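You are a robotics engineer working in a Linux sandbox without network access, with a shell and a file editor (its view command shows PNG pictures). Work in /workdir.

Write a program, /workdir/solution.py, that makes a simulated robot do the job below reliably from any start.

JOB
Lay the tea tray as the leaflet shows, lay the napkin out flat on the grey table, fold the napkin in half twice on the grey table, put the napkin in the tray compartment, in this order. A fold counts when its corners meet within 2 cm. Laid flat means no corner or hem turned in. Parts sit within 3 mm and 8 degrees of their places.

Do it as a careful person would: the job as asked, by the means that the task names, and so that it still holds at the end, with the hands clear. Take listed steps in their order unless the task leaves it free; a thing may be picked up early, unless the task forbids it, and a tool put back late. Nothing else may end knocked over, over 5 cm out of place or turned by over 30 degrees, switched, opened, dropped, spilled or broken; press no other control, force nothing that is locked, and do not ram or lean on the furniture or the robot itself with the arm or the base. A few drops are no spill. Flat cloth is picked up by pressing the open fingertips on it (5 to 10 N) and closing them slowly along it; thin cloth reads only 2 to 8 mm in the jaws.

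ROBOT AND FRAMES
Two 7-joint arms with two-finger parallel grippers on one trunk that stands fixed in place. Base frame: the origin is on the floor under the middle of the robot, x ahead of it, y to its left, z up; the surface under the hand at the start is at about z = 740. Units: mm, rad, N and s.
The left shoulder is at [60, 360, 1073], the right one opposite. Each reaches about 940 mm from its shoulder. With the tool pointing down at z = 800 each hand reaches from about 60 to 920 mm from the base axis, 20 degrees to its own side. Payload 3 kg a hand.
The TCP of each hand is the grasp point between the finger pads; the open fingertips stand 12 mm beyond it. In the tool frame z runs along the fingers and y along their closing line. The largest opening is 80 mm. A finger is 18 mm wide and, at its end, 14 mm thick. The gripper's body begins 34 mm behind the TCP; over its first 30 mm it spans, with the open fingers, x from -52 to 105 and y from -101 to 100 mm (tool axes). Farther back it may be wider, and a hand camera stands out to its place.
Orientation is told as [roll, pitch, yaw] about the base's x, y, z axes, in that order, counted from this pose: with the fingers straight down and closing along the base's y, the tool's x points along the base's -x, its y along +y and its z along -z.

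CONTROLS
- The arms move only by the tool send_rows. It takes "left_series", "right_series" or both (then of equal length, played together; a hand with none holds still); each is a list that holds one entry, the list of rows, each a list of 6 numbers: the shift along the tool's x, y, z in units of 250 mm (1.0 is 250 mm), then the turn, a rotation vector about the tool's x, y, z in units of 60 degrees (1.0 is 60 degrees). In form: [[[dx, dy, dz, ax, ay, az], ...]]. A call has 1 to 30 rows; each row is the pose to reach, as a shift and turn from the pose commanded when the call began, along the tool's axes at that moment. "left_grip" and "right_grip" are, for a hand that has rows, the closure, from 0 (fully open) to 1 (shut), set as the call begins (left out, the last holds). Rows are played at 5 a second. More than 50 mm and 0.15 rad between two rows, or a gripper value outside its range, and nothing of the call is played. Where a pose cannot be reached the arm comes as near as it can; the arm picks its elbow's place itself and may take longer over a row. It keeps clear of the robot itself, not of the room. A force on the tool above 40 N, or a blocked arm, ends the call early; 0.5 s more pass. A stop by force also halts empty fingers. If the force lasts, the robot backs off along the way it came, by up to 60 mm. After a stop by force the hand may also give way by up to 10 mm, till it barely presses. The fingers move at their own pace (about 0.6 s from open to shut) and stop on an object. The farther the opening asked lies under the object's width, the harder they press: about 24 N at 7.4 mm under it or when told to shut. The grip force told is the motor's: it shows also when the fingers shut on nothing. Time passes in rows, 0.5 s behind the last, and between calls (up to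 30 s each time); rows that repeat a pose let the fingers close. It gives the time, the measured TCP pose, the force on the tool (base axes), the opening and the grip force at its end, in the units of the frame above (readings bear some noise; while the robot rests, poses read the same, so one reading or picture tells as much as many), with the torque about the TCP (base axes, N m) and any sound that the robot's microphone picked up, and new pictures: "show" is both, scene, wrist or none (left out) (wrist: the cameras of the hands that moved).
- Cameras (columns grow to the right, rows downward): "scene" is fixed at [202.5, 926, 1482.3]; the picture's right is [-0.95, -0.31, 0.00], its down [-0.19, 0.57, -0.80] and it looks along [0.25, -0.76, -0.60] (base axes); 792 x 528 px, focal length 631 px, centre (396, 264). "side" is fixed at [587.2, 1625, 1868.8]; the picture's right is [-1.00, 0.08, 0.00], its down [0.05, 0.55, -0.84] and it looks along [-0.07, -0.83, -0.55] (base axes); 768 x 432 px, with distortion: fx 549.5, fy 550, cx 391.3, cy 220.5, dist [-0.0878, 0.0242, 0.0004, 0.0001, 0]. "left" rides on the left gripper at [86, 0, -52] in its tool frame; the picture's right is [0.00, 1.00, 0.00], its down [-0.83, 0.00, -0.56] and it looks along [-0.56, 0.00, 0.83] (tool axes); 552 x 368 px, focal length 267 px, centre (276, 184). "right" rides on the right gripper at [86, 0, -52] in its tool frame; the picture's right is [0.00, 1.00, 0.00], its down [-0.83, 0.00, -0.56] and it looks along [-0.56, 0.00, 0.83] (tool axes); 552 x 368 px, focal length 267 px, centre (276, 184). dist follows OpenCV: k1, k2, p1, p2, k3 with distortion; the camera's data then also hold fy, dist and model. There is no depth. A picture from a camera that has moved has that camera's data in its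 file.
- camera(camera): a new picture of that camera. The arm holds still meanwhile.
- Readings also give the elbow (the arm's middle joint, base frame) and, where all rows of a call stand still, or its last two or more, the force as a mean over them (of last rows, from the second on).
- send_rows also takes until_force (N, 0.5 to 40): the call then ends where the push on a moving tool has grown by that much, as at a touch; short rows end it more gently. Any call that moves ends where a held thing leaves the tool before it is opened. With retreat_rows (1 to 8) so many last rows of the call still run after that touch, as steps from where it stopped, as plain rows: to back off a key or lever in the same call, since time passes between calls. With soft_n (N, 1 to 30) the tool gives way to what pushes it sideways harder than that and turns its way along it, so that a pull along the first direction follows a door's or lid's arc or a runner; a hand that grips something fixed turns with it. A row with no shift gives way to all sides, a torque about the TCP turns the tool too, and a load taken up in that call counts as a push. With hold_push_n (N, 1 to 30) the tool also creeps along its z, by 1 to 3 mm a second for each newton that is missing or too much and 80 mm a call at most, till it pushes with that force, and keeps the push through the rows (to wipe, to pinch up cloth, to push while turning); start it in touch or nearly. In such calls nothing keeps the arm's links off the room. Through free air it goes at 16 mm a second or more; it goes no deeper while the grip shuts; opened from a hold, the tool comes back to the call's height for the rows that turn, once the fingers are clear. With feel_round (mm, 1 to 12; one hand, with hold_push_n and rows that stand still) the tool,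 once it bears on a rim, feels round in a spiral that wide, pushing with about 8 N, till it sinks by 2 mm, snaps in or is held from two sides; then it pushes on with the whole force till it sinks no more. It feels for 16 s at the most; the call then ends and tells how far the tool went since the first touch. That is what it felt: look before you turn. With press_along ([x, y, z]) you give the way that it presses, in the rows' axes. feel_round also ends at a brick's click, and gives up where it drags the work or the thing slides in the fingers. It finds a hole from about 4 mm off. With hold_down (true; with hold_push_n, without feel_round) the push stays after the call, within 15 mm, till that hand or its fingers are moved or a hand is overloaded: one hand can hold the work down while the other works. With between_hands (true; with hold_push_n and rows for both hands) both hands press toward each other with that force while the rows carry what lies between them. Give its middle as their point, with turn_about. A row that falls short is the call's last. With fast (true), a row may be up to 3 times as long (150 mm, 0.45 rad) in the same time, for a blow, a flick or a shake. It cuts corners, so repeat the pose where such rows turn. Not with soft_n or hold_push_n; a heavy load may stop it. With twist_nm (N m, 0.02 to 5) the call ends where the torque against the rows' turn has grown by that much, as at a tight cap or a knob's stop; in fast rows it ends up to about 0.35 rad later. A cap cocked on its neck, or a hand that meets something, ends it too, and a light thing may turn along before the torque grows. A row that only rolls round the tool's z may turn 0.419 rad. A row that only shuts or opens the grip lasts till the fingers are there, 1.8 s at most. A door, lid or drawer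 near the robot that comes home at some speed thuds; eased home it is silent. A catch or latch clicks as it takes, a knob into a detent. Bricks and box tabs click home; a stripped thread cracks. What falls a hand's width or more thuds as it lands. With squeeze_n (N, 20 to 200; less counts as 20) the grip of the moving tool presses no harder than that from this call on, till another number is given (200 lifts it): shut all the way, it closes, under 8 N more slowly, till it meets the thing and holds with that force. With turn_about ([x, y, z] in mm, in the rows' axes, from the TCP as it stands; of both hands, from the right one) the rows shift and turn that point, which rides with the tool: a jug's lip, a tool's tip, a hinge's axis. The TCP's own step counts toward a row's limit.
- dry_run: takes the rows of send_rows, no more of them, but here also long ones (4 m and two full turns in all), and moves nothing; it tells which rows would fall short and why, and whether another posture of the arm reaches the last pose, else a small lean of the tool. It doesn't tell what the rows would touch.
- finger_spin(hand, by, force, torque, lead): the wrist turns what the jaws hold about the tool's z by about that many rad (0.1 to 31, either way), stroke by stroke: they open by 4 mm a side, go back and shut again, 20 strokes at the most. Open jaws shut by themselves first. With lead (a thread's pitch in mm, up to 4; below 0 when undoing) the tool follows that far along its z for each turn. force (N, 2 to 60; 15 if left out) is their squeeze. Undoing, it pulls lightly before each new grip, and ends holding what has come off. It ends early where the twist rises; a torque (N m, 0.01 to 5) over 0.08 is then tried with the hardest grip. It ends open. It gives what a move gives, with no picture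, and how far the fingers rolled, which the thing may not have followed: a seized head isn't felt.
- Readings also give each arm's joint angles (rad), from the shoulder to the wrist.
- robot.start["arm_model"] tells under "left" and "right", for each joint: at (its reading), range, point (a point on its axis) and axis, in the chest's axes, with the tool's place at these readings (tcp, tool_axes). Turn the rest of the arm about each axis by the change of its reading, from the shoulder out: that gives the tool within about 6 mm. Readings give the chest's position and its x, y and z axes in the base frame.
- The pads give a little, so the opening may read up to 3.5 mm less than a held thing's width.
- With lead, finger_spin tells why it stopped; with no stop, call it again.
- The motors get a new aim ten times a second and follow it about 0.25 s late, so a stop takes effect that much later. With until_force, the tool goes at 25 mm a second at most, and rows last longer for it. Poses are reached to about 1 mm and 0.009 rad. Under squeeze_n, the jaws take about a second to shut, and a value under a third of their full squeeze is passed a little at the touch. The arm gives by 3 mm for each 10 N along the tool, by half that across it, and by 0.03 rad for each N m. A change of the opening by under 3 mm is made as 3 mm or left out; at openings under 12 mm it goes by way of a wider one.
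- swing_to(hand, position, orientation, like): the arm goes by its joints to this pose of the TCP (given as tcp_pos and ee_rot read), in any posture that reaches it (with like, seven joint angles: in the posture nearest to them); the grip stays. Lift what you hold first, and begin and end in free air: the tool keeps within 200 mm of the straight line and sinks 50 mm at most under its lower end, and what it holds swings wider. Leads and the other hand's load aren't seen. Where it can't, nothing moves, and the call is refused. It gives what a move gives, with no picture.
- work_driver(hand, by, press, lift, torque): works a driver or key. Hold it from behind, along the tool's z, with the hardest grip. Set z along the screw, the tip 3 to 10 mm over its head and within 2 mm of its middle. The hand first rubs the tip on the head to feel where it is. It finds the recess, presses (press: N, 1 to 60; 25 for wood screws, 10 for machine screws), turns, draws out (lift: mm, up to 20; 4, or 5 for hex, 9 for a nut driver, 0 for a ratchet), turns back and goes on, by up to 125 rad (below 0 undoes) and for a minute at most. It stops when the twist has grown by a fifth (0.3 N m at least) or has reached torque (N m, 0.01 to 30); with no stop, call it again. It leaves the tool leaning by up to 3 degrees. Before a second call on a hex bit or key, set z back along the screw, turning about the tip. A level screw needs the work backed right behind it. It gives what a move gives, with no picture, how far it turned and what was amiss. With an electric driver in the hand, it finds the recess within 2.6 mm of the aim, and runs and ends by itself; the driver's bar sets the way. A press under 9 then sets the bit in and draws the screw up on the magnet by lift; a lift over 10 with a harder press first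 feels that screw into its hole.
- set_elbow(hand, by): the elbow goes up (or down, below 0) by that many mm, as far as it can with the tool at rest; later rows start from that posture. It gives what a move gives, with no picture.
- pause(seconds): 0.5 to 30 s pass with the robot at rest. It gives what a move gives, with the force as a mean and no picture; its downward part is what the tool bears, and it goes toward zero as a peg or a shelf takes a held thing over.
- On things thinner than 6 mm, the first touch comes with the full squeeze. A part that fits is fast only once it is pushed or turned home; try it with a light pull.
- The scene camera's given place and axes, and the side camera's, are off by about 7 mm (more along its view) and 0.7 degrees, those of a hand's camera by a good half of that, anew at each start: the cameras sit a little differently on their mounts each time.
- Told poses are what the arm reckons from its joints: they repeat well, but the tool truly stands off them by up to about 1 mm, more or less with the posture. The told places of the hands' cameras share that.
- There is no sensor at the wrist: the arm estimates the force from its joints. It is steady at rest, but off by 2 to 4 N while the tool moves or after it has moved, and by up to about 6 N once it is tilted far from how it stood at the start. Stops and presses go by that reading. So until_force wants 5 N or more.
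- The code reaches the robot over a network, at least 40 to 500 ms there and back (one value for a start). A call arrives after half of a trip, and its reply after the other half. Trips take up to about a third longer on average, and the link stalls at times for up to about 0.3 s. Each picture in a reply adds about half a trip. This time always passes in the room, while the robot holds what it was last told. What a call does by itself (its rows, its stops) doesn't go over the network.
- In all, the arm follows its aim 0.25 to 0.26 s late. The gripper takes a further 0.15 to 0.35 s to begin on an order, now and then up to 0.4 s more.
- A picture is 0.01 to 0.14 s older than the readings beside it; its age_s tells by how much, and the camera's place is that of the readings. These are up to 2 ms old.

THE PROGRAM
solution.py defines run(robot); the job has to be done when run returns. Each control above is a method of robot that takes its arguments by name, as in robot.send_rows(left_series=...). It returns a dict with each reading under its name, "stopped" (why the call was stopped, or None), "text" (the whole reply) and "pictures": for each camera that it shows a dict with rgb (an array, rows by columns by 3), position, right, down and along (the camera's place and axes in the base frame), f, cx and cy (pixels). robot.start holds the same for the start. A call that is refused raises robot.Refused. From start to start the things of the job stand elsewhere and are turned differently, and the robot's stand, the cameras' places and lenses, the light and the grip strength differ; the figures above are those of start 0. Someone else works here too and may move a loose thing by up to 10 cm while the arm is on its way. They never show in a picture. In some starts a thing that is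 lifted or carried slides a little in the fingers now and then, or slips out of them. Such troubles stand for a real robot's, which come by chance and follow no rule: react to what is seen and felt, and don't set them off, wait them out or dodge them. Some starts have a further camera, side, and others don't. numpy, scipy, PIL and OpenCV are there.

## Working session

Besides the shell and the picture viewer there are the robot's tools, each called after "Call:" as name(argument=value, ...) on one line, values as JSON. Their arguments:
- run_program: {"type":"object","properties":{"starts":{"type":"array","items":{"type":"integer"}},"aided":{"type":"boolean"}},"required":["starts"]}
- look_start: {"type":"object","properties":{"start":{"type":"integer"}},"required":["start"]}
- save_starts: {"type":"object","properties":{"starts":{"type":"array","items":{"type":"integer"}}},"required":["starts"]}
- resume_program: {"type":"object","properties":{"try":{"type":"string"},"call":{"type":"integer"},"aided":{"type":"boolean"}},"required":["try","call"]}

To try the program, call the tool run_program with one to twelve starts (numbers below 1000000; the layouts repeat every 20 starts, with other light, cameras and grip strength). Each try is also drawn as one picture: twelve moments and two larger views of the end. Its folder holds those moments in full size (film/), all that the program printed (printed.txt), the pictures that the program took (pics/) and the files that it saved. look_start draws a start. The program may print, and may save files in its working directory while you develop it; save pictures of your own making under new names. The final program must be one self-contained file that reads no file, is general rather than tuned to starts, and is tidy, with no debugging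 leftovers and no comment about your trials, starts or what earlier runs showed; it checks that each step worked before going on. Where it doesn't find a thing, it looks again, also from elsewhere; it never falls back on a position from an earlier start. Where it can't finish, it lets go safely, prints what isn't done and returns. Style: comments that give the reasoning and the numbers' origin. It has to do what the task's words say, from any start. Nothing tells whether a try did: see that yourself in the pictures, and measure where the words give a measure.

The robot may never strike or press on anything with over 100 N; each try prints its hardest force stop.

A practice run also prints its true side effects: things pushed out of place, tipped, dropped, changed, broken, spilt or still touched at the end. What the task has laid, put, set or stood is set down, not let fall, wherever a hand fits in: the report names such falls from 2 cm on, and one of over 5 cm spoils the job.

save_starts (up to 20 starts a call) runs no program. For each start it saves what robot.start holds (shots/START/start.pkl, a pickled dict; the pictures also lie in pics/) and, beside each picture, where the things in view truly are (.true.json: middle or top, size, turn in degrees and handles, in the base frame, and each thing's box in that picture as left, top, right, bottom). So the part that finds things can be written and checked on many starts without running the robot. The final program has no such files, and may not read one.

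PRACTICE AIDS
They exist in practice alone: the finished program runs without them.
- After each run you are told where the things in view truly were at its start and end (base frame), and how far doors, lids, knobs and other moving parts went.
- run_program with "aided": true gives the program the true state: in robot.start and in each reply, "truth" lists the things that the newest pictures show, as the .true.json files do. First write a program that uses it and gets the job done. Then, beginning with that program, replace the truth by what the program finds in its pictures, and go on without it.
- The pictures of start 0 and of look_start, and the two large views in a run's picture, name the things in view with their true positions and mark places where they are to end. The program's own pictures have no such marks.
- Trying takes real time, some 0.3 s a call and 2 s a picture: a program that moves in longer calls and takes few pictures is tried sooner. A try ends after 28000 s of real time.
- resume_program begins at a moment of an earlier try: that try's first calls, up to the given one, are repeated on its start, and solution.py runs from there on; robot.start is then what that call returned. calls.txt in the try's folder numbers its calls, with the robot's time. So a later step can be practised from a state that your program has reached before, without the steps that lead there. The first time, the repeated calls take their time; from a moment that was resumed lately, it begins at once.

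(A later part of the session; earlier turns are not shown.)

View /workdir/v/a.jpg

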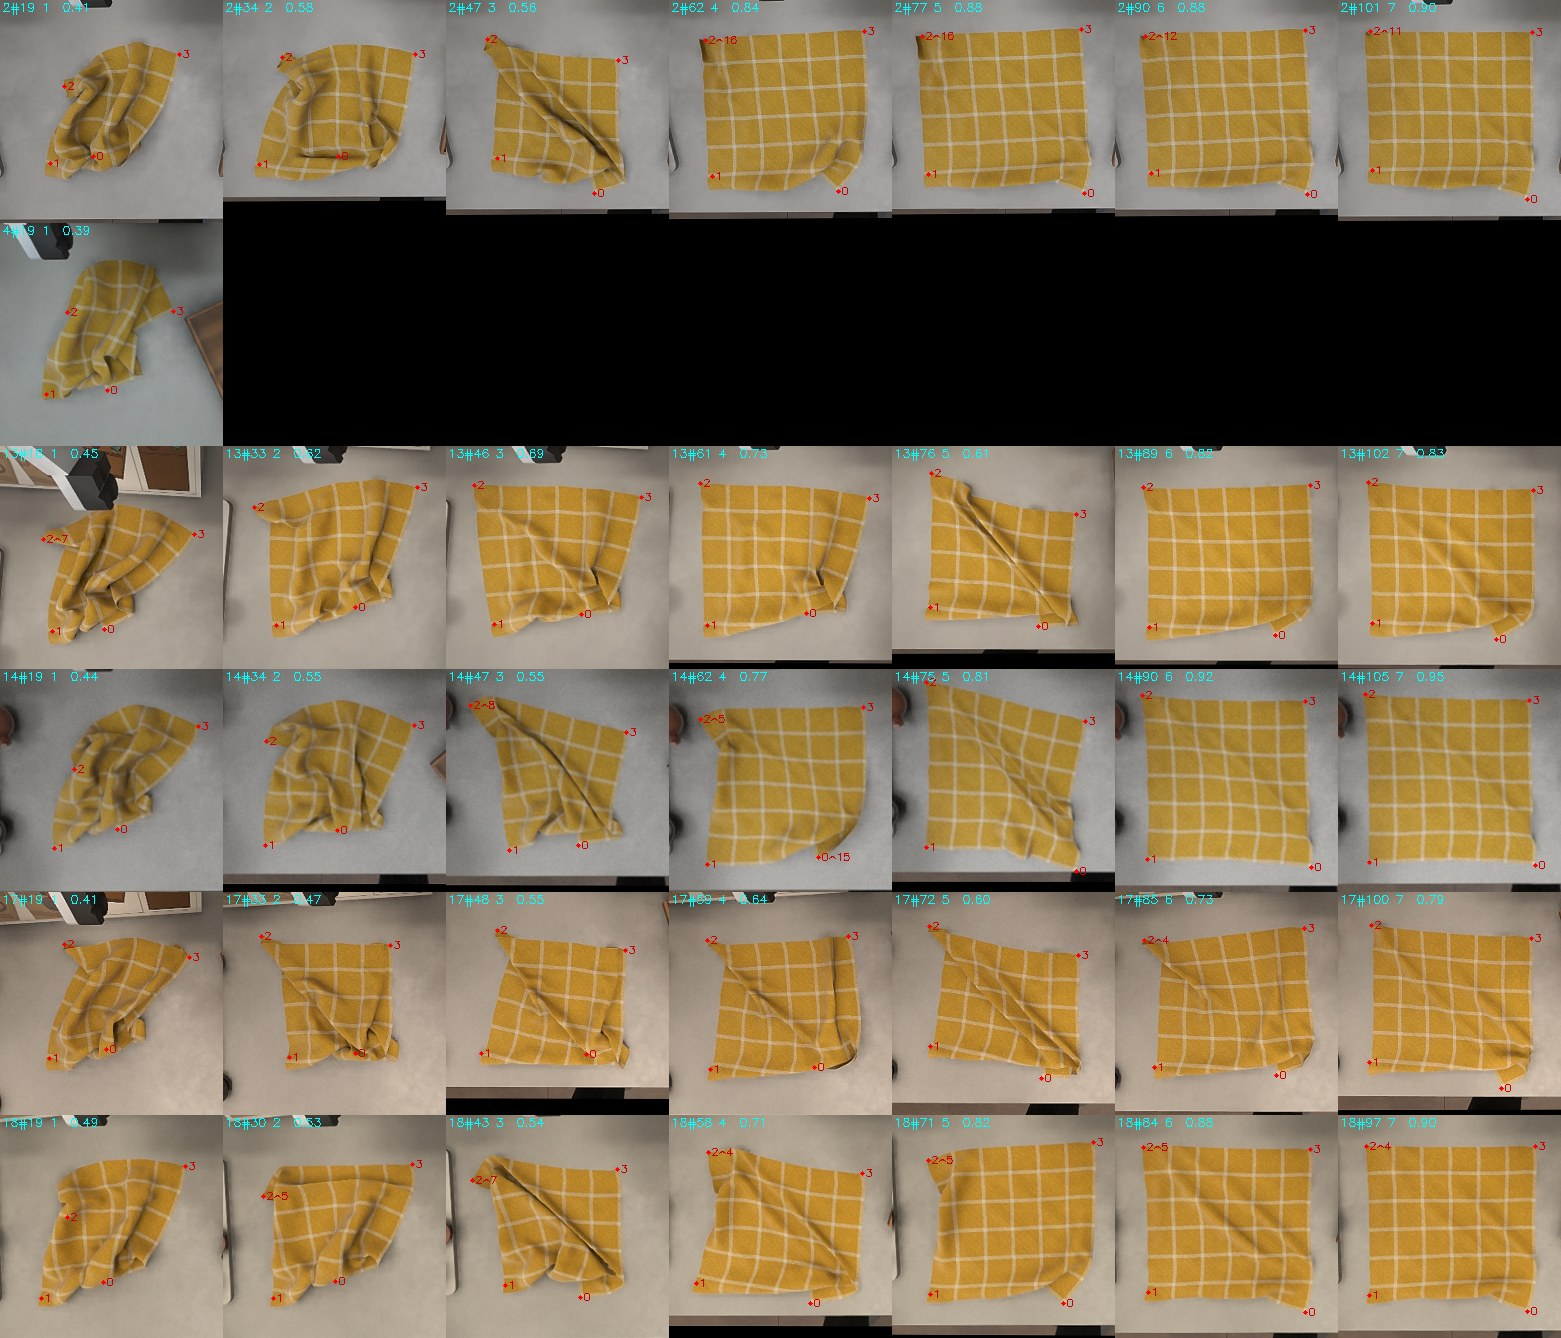

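```bash
cd /workdir; wc -l src/*.py; cat src/core.py; cat src/room.py
```

```text
   76 src/cloth.py
   62 src/cloth_eye.py
  213 src/core.py
   58 src/dev.py
   10 src/job.py
  259 src/parts.py
  278 src/room.py
  324 src/see.py
  235 src/things.py
   23 src/x0.py
   84 src/x1.py
   78 src/xl.py
 1700 total
import itertools
from collections import namedtuple

import cv2
import numpy as np
from scipy import ndimage
from scipy.optimize import least_squares
from scipy.spatial import cKDTree
from scipy.spatial.transform import Rotation

# ---------------------------------------------------------------- geometry

LEFT, RIGHT = HANDS = ("left", "right")
OTHER = {LEFT: RIGHT, RIGHT: LEFT}
SIDE = {LEFT: 1.0, RIGHT: -1.0}
UP = np.array([0.0, 0.0, 1.0])
FINGERS_DOWN = np.diag([-1.0, 1.0, -1.0])  # tool axes at roll = pitch = yaw = 0
TABLE = 740.0  # height of the table top, as told
Pose = namedtuple("Pose", "p R")


class Failed(Exception):
    """A step that cannot be completed; the text says why."""


def vec(*values):
    return np.array(values, float)


def norm(v):
    return np.linalg.norm(v, axis=-1)


def unit(v):
    return v / np.maximum(norm(v), 1e-9)[..., None]


def wrap(angle):
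    return (angle + np.pi) % (2 * np.pi) - np.pi


def heading(angle):
    return np.stack([np.cos(angle), np.sin(angle)], -1)


def bearing(v):
    return np.arctan2(v[..., 1], v[..., 0])


def across(v):
    """The level vector v turned a quarter turn to its left."""
    return np.stack([-v[..., 1], v[..., 0]], -1)


def at(xy, z):
    xy = np.asarray(xy, float)[..., :2]
    return np.concatenate([xy, np.broadcast_to(z, xy.shape[:-1])[..., None]], -1)


def turn(rotation_vector):
    return Rotation.from_rotvec(rotation_vector).as_matrix()


def tipped(lean):
    """Rotation that tips the vertical toward `lean`, by the length of `lean` in rad."""
    return turn([-lean[1], lean[0], 0.0])


def lean_of(axis):
    return unit(axis[:2]) * np.arccos(np.clip(axis[2], -1, 1))


def attitude(yaw, lean=(0.0, 0.0)):
    """Tool axes: fingers down, turned by `yaw`, then the wrist tipped toward `lean`."""
    return tipped(lean) @ turn(yaw * UP) @ FINGERS_DOWN


def shifted(pose, by):
    return Pose(pose.p + by, pose.R)


def drawn_back(pose, by):
    return shifted(pose, -by * pose.R[:, 2])


# ---------------------------------------------------------------- arms

SHOULDER = {hand: vec(60, 360 * SIDE[hand], 1073) for hand in HANDS}
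# From arm_model: the wrist lies 207 mm behind the TCP, and the last joint turns
# 2.86 rad either way from a middle that is 0.785 rad inward of the arm's bearing.
WRIST_BACK, YAW_SPAN, YAW_MIDDLE = 207.0, 2.86, 0.785
TIP = 12.0  # fingertips beyond the TCP


def yaw_and_lean(hand, pose):
    """Inverse of attitude(), with the yaw unwrapped into the last joint's range.

    Also gives how far that yaw is from the middle of the range.
    """
    lean = lean_of(-pose.R[:, 2])
    yaw = bearing((tipped(lean).T @ pose.R @ FINGERS_DOWN)[:, 0])
    wrist = pose.p - WRIST_BACK * pose.R[:, 2]
    middle = bearing(wrist - SHOULDER[hand]) - SIDE[hand] * YAW_MIDDLE
    return middle + wrap(yaw - middle), lean, abs(wrap(yaw - middle))


def wrist_of(hand, pose):
    """Where the forearm ends, and how steeply it runs down to there with the elbow up.

    From arm_model: the upper arm is 327 mm long, the forearm 393 mm, and it ends 88 mm off the tool's axis.
    """
    z, out = pose.R[:, 2], drawn_back(pose, WRIST_BACK).p - SHOULDER[hand]
    radial = unit(at(out, 0))
    wrist = out - 88 * unit(radial - (radial @ z) * z)
    span = np.clip(norm(wrist), 100, 719)
    return SHOULDER[hand] + wrist, np.arccos((span ** 2 + 393 ** 2 - 327 ** 2) / (2 * 393 * span)) - np.arcsin(unit(wrist)[2])


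def comfort(hand, pose):
    """How far within the arm's reach a pose is: below 0 it is out of reach, from 1 on easy.

    The elbow's range lets the wrist be 213 to 719 mm from the shoulder. The wrist
    bends back by 0.58 rad from the forearm's end, which is itself bent by 0.21 rad.
    """
    (wrist, slope), z = wrist_of(hand, pose), pose.R[:, 2]
    out = wrist - SHOULDER[hand]
    bend = np.arctan2(-z[2], unit(at(out, 0)) @ z) - slope - 0.21
    return min((norm(out) - 225) / 60, (700 - norm(out)) / 60, (bend + 0.45) / 0.3,
               (YAW_SPAN - 0.2 - yaw_and_lean(hand, pose)[2]) / 0.6, 1)


def between(hand, a, b, shares):
    """Poses part of the way from a to b, turning the way round that the last joint allows."""
    (yaw_a, lean_a, _), (yaw_b, lean_b, _) = yaw_and_lean(hand, a), yaw_and_lean(hand, b)
    return [Pose(a.p + s * (b.p - a.p), attitude(yaw_a + s * (yaw_b - yaw_a), lean_a + s * (lean_b - lean_a)))
            for s in shares]


def rows_needed(hand, a, b, step):
    (yaw_a, lean_a, _), (yaw_b, lean_b, _) = yaw_and_lean(hand, a), yaw_and_lean(hand, b)
    angle = np.hypot(abs(yaw_b - yaw_a) + 0.4 * norm(lean_b - lean_a), norm(lean_b - lean_a))
    return int(max(norm(b.p - a.p) / step, angle / 0.14)) + 1  # a row may turn 0.15 rad


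class Arms:
    """Moves the two hands through poses given in the base frame."""

    def __init__(self, robot):
        self.robot = robot
        self.reading = robot.start

    def pose(self, hand):
        R = Rotation.from_euler("xyz", self.reading[hand + "_ee_rot"]).as_matrix() @ FINGERS_DOWN
        return Pose(vec(*self.reading[hand + "_tcp_pos"]), R)

    def width(self, hand):
        return self.reading[hand + "_width"]

    def force(self, hand):
        return vec(*self.reading.get(hand + "_mean force", self.reading[hand + "_force"]))

    def series(self, paths):
        arguments = {}
        for hand, path in paths.items():
            now = self.pose(hand)
            arguments[hand + "_series"] = [[
                [*(now.R.T @ (pose.p - now.p) / 250),
                 *(Rotation.from_matrix(now.R.T @ pose.R).as_rotvec() / (np.pi / 3))] for pose in path]]
        return arguments

    def play(self, paths, opening=None, **options):
        """One call of send_rows. True if it was neither stopped nor fell short."""
        arguments = self.series(paths)
        if opening is not None:
            arguments.update({hand + "_grip": float(np.clip(1 - opening / 80, 0, 1)) for hand in paths})
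        self.reading = self.robot.send_rows(**arguments, **options)
        return self.reading["stopped"] is None and not any("out of reach" in key for key in self.reading)

    def trace(self, goals, step):
        """Rows through each hand's waypoints; the hands pass their waypoints together."""
        goals = {hand: [goal] if isinstance(goal, Pose) else list(goal) for hand, goal in goals.items()}
        paths = {hand: [self.pose(hand)] for hand in goals}
        for leg in zip(*goals.values()):
            count = max(rows_needed(hand, paths[hand][-1], goal, step) for hand, goal in zip(goals, leg))
            for hand, goal in zip(goals, leg):
                paths[hand] += between(hand, paths[hand][-1], goal, np.arange(1, count + 1) / count)
        return {hand: path[1:] for hand, path in paths.items()}

    def move(self, goals, step=47.0, opening=None, **options):
        """Straight moves of `step` mm a row (50 allowed), in calls of 30 rows."""
        paths = self.trace(goals, step)
        for start in range(0, len(next(iter(paths.values()))), 30):
            if not self.play({hand: path[start:start + 30] for hand, path in paths.items()}, opening, **options):
                return False
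        return True

    def shift(self, hands, by, **options):
        return self.move({hand: shifted(self.pose(hand), by) for hand in hands}, **options)

    def rest(self, hands, rows, **options):
        return self.play({hand: [self.pose(hand)] * rows for hand in hands}, **options)

    def swing(self, hand, goal):
        """By the joints to `goal`, in the posture nearest to the plain one with the elbow up."""
        azimuth, yaw = bearing(goal.p - SHOULDER[hand]), yaw_and_lean(hand, goal)[0]
        try:
            self.reading = self.robot.swing_to(
                hand=hand, position=goal.p.tolist(),
                like=[-SIDE[hand] * azimuth, 0.3, 0.0, 2.0, 0.0, 0.8, SIDE[hand] * (yaw - azimuth)],
                orientation=Rotation.from_matrix(goal.R @ FINGERS_DOWN).as_euler("xyz").tolist())
        except self.robot.Refused:
            return False
        return self.reading["stopped"] is None


# ---------------------------------------------------------------- the room


def eye_pose(target, distance, yaw=0.0, tilt=0.0):
    """The tool's pose at which its camera looks at `target`, `tilt` ahead of straight down."""
    R = attitude(yaw, (CAMERA_PITCH - tilt) * heading(yaw))
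    return Pose(target - distance * (R @ CAMERA.R)[:, 2] - R @ CAMERA.p, R)


# Between them these two views cover the table's front half. A hand with nothing to do waits here.
LOOKOUT = {LEFT: eye_pose(vec(510, 420, TABLE), 440), RIGHT: eye_pose(vec(510, -290, TABLE), 440)}
HANDS_APART = 230.0  # two half widths of a hand, and some air


def hand_boxes(opening):
    """Fingers, palm, camera and wrist as boxes: least and greatest x, half width in y, and z of the front face."""
    finger = opening / 2
    return vec([-9, 9, finger + 14.5, TIP], [-11, 11, finger + 21, -6], [-11, 11, finger + 27, -14], [-20, 20, 101, -34],
               [-32, 32, 102, -42], [-52, 0, 18, -43], [0, 115, 20, -46], [-55, 55, 55, -100])


def clearance(pose, opening, points, radii=0.0):
    """The least distance from the hand to these points or balls, up to 50 mm; below zero they are in its way."""
    near = norm(points - drawn_back(pose, 130).p) - radii < 230
    x, y, z = local(pose, points[near]).T
    x_low, x_high, half, front = hand_boxes(opening).T[..., None]
    back = np.where(front > -100, -115, -280)
    beyond = np.stack([np.maximum(x_low - x, x - x_high), abs(y) - half, np.maximum(z - front, back - z)], -1)
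    distances = norm(np.maximum(beyond, 0)) + np.minimum(beyond.max(-1), 0)
    return np.min(distances - np.broadcast_to(radii, near.shape)[near], initial=50)


def hand_corners(pose, opening):
    return apply(pose, np.vstack([box((low, high), (-half, half), [z]) for low, high, half, z in hand_boxes(opening)]))


def arm_balls(hand, pose):
    """Centres and radii of balls that fill the arm from the hand up to the elbow. The forearm bulges inward."""
    (wrist, slope), top = wrist_of(hand, pose), drawn_back(pose, WRIST_BACK).p
    inward = SIDE[hand] * np.cross(pose.R[:, 2], unit(top - wrist))
    upward = np.sin(slope) * UP - np.cos(slope) * unit(at(wrist - SHOULDER[hand], 0))
    balls = [(drawn_back(pose, back).p, 52) for back in (110, 155, 200, 245)]
    balls += [(wrist + up * upward + aside * inward, radius) for up, aside, radius in
              ((0, 0, 56), (0, 75, 52), (70, 85, 42), (140, 80, 40), (210, 40, 58), (290, 0, 62), (393, 0, 100))]
    return map(np.array, zip(*balls))


def arm_gap(poses, opening):
    """The least distance between the two arms, with the hands at these poses."""
    balls = {hand: tuple(arm_balls(hand, poses[hand])) for hand in HANDS}
    (left, left_radii), (right, right_radii) = balls.values()
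    gaps = [np.min(norm(left[:, None] - right) - left_radii[:, None] - right_radii)]
    shell = np.vstack([box(np.linspace(low, high, 4), np.linspace(-half, half, 7), (z, z - 40))
                       for low, high, half, z in hand_boxes(opening)])
    for hand in HANDS:
        gaps.append(clearance(poses[OTHER[hand]], opening, apply(poses[hand], shell)))
        gaps.append(clearance(poses[OTHER[hand]], opening, *balls[hand]))
    return min(gaps)


def above(hand, point, height, yaw):
    """The pose that points at `point` from `height`, as nearly straight down as the arm's reach allows."""
    outward = unit((point - SHOULDER[hand])[:2])
    poses = [drawn_back(Pose(point, attitude(yaw, lean * outward)), height) for lean in np.linspace(-0.6, 0.6, 13)]
    return max(poses, key=lambda pose: min(comfort(hand, pose), 0.4) - 0.2 * norm(lean_of(-pose.R[:, 2])))


class Room(Arms):
    """Keeps track of where things are, and moves the hands clear of them."""

    def __init__(self, robot):
        super().__init__(robot)
        self.chart = Chart(vec(550, 0), vec(400, 850), 3.0)  # all that the arms reach
        self.mount, self.parts = {}, {}
        self.table = self.leaflet = self.board = self.tray = None
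        self.napkin = np.zeros((0, 3))
        self.false_leads = []  # places where the part now wanted seemed to be, but from close by was not

    # ------------------------------------------------------------ looking

    def look(self, hand):
        picture = self.robot.camera(camera=hand)["pictures"][hand]
        if hand not in self.mount:
            self.mount[hand] = rough_mount(picture)
        view = View(picture, self.mount[hand]).hide_fingers(self.width(hand))
        if self.leaflet:  # its pictures of the things must not pass for the things
            view.hide(self.leaflet_points())
        return view

    def look_round(self, hand, point, height, turns=(-0.8, 0.8)):
        """Pictures of a place from above it; turning the wrist takes the camera round it."""
        yaws = bearing(point - SHOULDER[hand]) - SIDE[hand] * 0.3 + vec(*turns)
        now = yaw_and_lean(hand, self.pose(hand))[0]
        views = []
        for yaw in yaws if abs(yaws[0] - now) < abs(yaws[-1] - now) else yaws[::-1]:
            self.go(hand, above(hand, point, height, yaw), opening=80)
            views.append(self.look(hand))
        return views

    def survey(self):
        """Finds the table and what is on it, and the hand cameras' true mounts."""
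        views = []
        for poses in ({hand: eye_pose(vec(690, 50 + 230 * SIDE[hand], TABLE), 490, tilt=0.45) for hand in HANDS}, LOOKOUT):
            self.move({hand: [pose, pose] for hand, pose in poses.items()}, opening=80)
            views += [self.look(hand) for hand in HANDS]
        chart, slopes = self.chart, self.chart.slopes(views, TABLE)
        self.table = chart.best_pose(lambda R: chart.outline(slopes, TABLE_HALF, R), range(-4, 5))
        self.find_tray(views)
        slopes *= self.bare_table(views)[..., None]

        def leaflet_foot(R):
            # Of all the lines on the leaflet, only its foot has plain table in front of it.
            rise, foot = chart.rising(slopes, R[:, 0]), vec(-LEAFLET_HALF[0], 0, 0)
            return (chart.around(rise, (grid((0, LEAFLET_HALF[1]), 3) + foot) @ R.T)
                    - chart.around(rise, (grid((6, LEAFLET_HALF[1]), 3) + foot - vec(16, 0, 0)) @ R.T))
        self.leaflet = chart.best_pose(leaflet_foot, range(-20, 21))
        self.find_board(views)
        for hand, name, model in ((LEFT, "board", board_edges), (RIGHT, "tray", tray_edges)):
            own = views[HANDS.index(hand)::2] + self.look_round(hand, getattr(self, name).p, 270, (-1.3, 0, 1.3))
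            self.mount[hand], pose = fine_mount([view.picture for view in own], self.mount[hand], getattr(self, name), model)
            setattr(self, name, pose)
            self.go(hand, LOOKOUT[hand])
            dbg("MOUNT", hand, self.mount[hand] * [1, 1, 1, 57, 57, 57], off(name, pose))
        dbg("ROOM", off("table", self.table), off("leaflet", self.leaflet))

    def on_table(self, points, margin=15):
        return outside(self.table, TABLE_HALF, points) < -margin

    def bare_table(self, views):
        """The chart's cells that are on the table and clear of the tray and the napkin."""
        return (self.on_table(self.chart.points) & (outside(self.tray, TRAY_HALF, self.chart.points) > 20)
                & ~grown(self.chart.share(views, "yellow", TABLE) > 0, 3))

    def find_tray(self, views):
        chart = self.chart
        wood = chart.share(views, "wood", TABLE + 16) * self.on_table(chart.points, 10)
        rough = chart.best_pose(lambda R: chart.around(wood, grid(TRAY_HALF, chart.cell) @ R.T), range(0, 180, 3))
        poses = [fit(views, nudged(rough, vec(0, 0, 0, 0, 0, way)), tray_edges, LEVEL, (12, 7, 4, 2)) for way in (0, np.pi)]
        # The outline is the same either way round; the rings tell which it is.
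        self.tray = max(poses, key=lambda pose: sum(
            scan([view], pose, lambda *seen: tray_edges(*seen)[-4:], grid((9, 9), 1.5), 2.5)[0] for view in views))
        if chart.read(wood, apply(self.tray, grid(TRAY_HALF, 10))).mean() < 0.35:
            raise Failed("the tea tray is not to be seen")

    def find_board(self, views):
        chart = self.chart
        allowed = self.bare_table(views) & (outside(self.leaflet, LEAFLET_HALF + vec(0, 60), chart.points) > 20)
        slopes = chart.slopes(views, TABLE + BOARD_TOP) * allowed[..., None]
        rough = chart.best_pose(lambda R: chart.outline(slopes, BOARD_HALF, R), range(-90, 90, 3))
        self.board = fit(views, rough, board_edges, LEVEL, (6, 3))

    def overview(self):
        """Looks from both lookouts, and searches anew for whatever is not where it was."""
        for hand in HANDS:
            self.go(hand, LOOKOUT[hand], opening=80)
        views = [self.look(hand) for hand in HANDS]
        self.tray = fit(views, self.tray, tray_edges, LEVEL, (5, 2))
        if agreement(views[1:], self.tray, tray_edges)[0] < 0.45:
            self.find_tray(views)
        self.find_napkin(views)
        self.find_parts(views)

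    def find_napkin(self, views):
        """Points that the napkin may fill: those that every view shows yellow. Crumpled, it is about 60 mm high."""
        on_table = self.on_table(self.chart.points, 0)
        self.napkin = np.vstack([
            at(self.chart.points[::3, ::3][grown(on_table & (self.chart.share(views, "yellow", z) > 0.9), -2)[::3, ::3]], z)
            for z in TABLE + vec(5, 25, 45, 60)])

    def worth_a_look(self, points):
        return np.all([self.on_table(points)] + [norm(points - place[:2]) > 35 for place in self.false_leads], 0)

    def find_parts(self, views):
        """Confirms the parts that are still in their places, then searches what is left of the pictures for the others."""
        lost = []
        for part in (TEAPOT, CUP, LID, SAUCER, INFUSER):  # the most distinct first
            pose = self.parts.get(part)
            near = [view for view in views if pose and view.shows(apply(pose, part.points)).mean() > 0.6]
            if pose and (self.is_seated(part) or not near or max(
                    likeness([view], fit([view], pose, part.edges, LEVEL, (4, 2)), part) for view in near) > 0.45):
                continue
            lost.append(part)
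            self.parts.pop(part, None)
        for view, (part, pose) in itertools.product(views, self.parts.items()):
            part.hide(view, pose)
        for part in lost:
            score, pose = find_part(views, part, self.chart, self.worth_a_look(self.chart.points), self.ground)
            dbg("FOUND", part.name, score, off(part, pose))
            if score > 0.45:
                self.parts[part] = pose
                for view in views:
                    part.hide(view, pose)

    # ------------------------------------------------------------ what is where

    def seat(self, part):
        """The part's place as the leaflet shows it. The teapot's handle (its x) points to the small ring."""
        support, offset = SEATS[part]
        return compose(self.tray if support is None else self.parts[support], Pose(offset, np.eye(3)))

    def is_seated(self, part):
        """The task allows 3 mm and 8 degrees; some of that is left for the error of seeing."""
        support = SEATS[part][0]
        if part not in self.parts or not (support is None or self.is_seated(support)):
            return False
        error = compose(inverse(self.seat(part)), self.parts[part])
        shift, twist = apply(error, part.middle) - part.middle, abs(bearing(error.R[:, 0])) * (part is TEAPOT)
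        # A part that has caught on its seat's rim tilts by 4 degrees or more.
        return norm(shift[:2]) < 2.6 and abs(shift[2]) < 2.6 and tilt_of(error) < np.radians(3) and twist < np.radians(5)

    def ground(self, points):
        return (TABLE + BOARD_TOP * (outside(self.board, BOARD_HALF, points) < 0)
                + TRAY_FLOOR * (outside(self.tray, TRAY_HALF, points) < 0))

    def leaflet_points(self):
        face = grid(LEAFLET_HALF + vec(0, 15), 16)
        return apply(self.leaflet, at(face, np.minimum(1.55 * (face[:, 0] + LEAFLET_HALF[0]), LEAFLET_TOP)))  # it leans back 33 degrees

    def obstacles(self, but=None):
        """Points of everything that stands up from the table, and of the wall at its right end."""
        rims = [np.linspace(*ends, 70) for half in (TRAY_HALF, TRAY_HALF - TRAY_WALL) for _, _, ends in sides(half)]
        rims.append(grid((TRAY_HALF[0], TRAY_WALL / 2), 5) + vec(0, DIVIDER_Y, 0))
        wall = box(np.arange(-345, 345, 25), [-TABLE_HALF[1]], np.arange(0, 700, 25))
        return np.vstack([apply(self.tray, at(np.vstack(rims), TRAY_RIM)), apply(self.table, wall), self.leaflet_points(),
                          *([] if but == "napkin" else [self.napkin]),
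                          *(apply(pose, part.points) for part, pose in self.parts.items() if part is not but)])

    # ------------------------------------------------------------ moving

    def route(self, hand, goal, load):
        """Waypoints to `goal`: the straight line, or else the least rise and detour that keep clear and within reach.

        load: points of what the hand holds, in the tool frame.
        """
        start, obstacles, routes = self.pose(hand), self.obstacles(), []
        nearest = cKDTree(obstacles)

        def room_at(pose):
            room = min(clearance(pose, 80, obstacles), arm_gap({hand: pose, OTHER[hand]: self.pose(OTHER[hand])}, 80) / 2)
            if load is not None:
                room = min(room, nearest.query(apply(pose, load[::5]), distance_upper_bound=50)[0].min())
            return min(room / 15, 1 + 3 * comfort(hand, pose), 1)

        enough = min(room_at(start), room_at(goal)) - 0.1
        for rise, outward in itertools.product((None, 0, 40, 80, 130), (0, 70)):
            level = max(start.p[2], goal.p[2]) + (rise or 0)
            ends = [start, goal] if rise is None else [Pose(at(pose.p, level), pose.R) for pose in (start, goal)]
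            middle = between(hand, *ends, [0.5])[0]
            points = [ends[0], shifted(middle, outward * unit(at(middle.p - SHOULDER[hand], 0))), ends[1], goal]
            room = min(room_at(pose) for a, b in zip([start] + points, points)
                       for pose in between(hand, a, b, np.linspace(0, 1, rows_needed(hand, a, b, 25) + 1)[1:]))
            if room >= enough:
                return points
            routes.append((room, points))
        dbg("NO CLEAR ROUTE", enough, [r[0] for r in routes])
        return best_of(routes)

    def go(self, hand, goal, load=None, opening=None):
        """Through free air to `goal`."""
        def raised(pose):
            return Pose(at(pose.p, max(pose.p[2], TABLE + 150)), pose.R)  # above the lidded teapot

        # Straight lines wind the arm up little by little, till its elbow is at the wall or a joint at its
        # limit. So long ways with an empty hand go by the joints, and end in the plain posture.
        for by_joints in (load is None and norm((goal.p - self.pose(hand).p)[:2]) > 120, True):
            if by_joints:
                if raised(self.pose(hand)).p[2] > self.pose(hand).p[2] + 5:
                    self.move({hand: raised(self.pose(hand))}, opening=opening)
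                self.swing(hand, raised(goal))
            if rows_needed(hand, self.pose(hand), goal, 3) == 1 and (opening or 0) < self.width(hand) + 3:
                return
            if self.move({hand: self.route(hand, goal, load)}, step=47 if load is None else 35, opening=opening):
                return
            if "left the tool" in (self.reading["stopped"] or ""):
                raise Failed("it slipped out of the fingers")
        raise Failed(f"the {hand} hand does not get to its goal")
```

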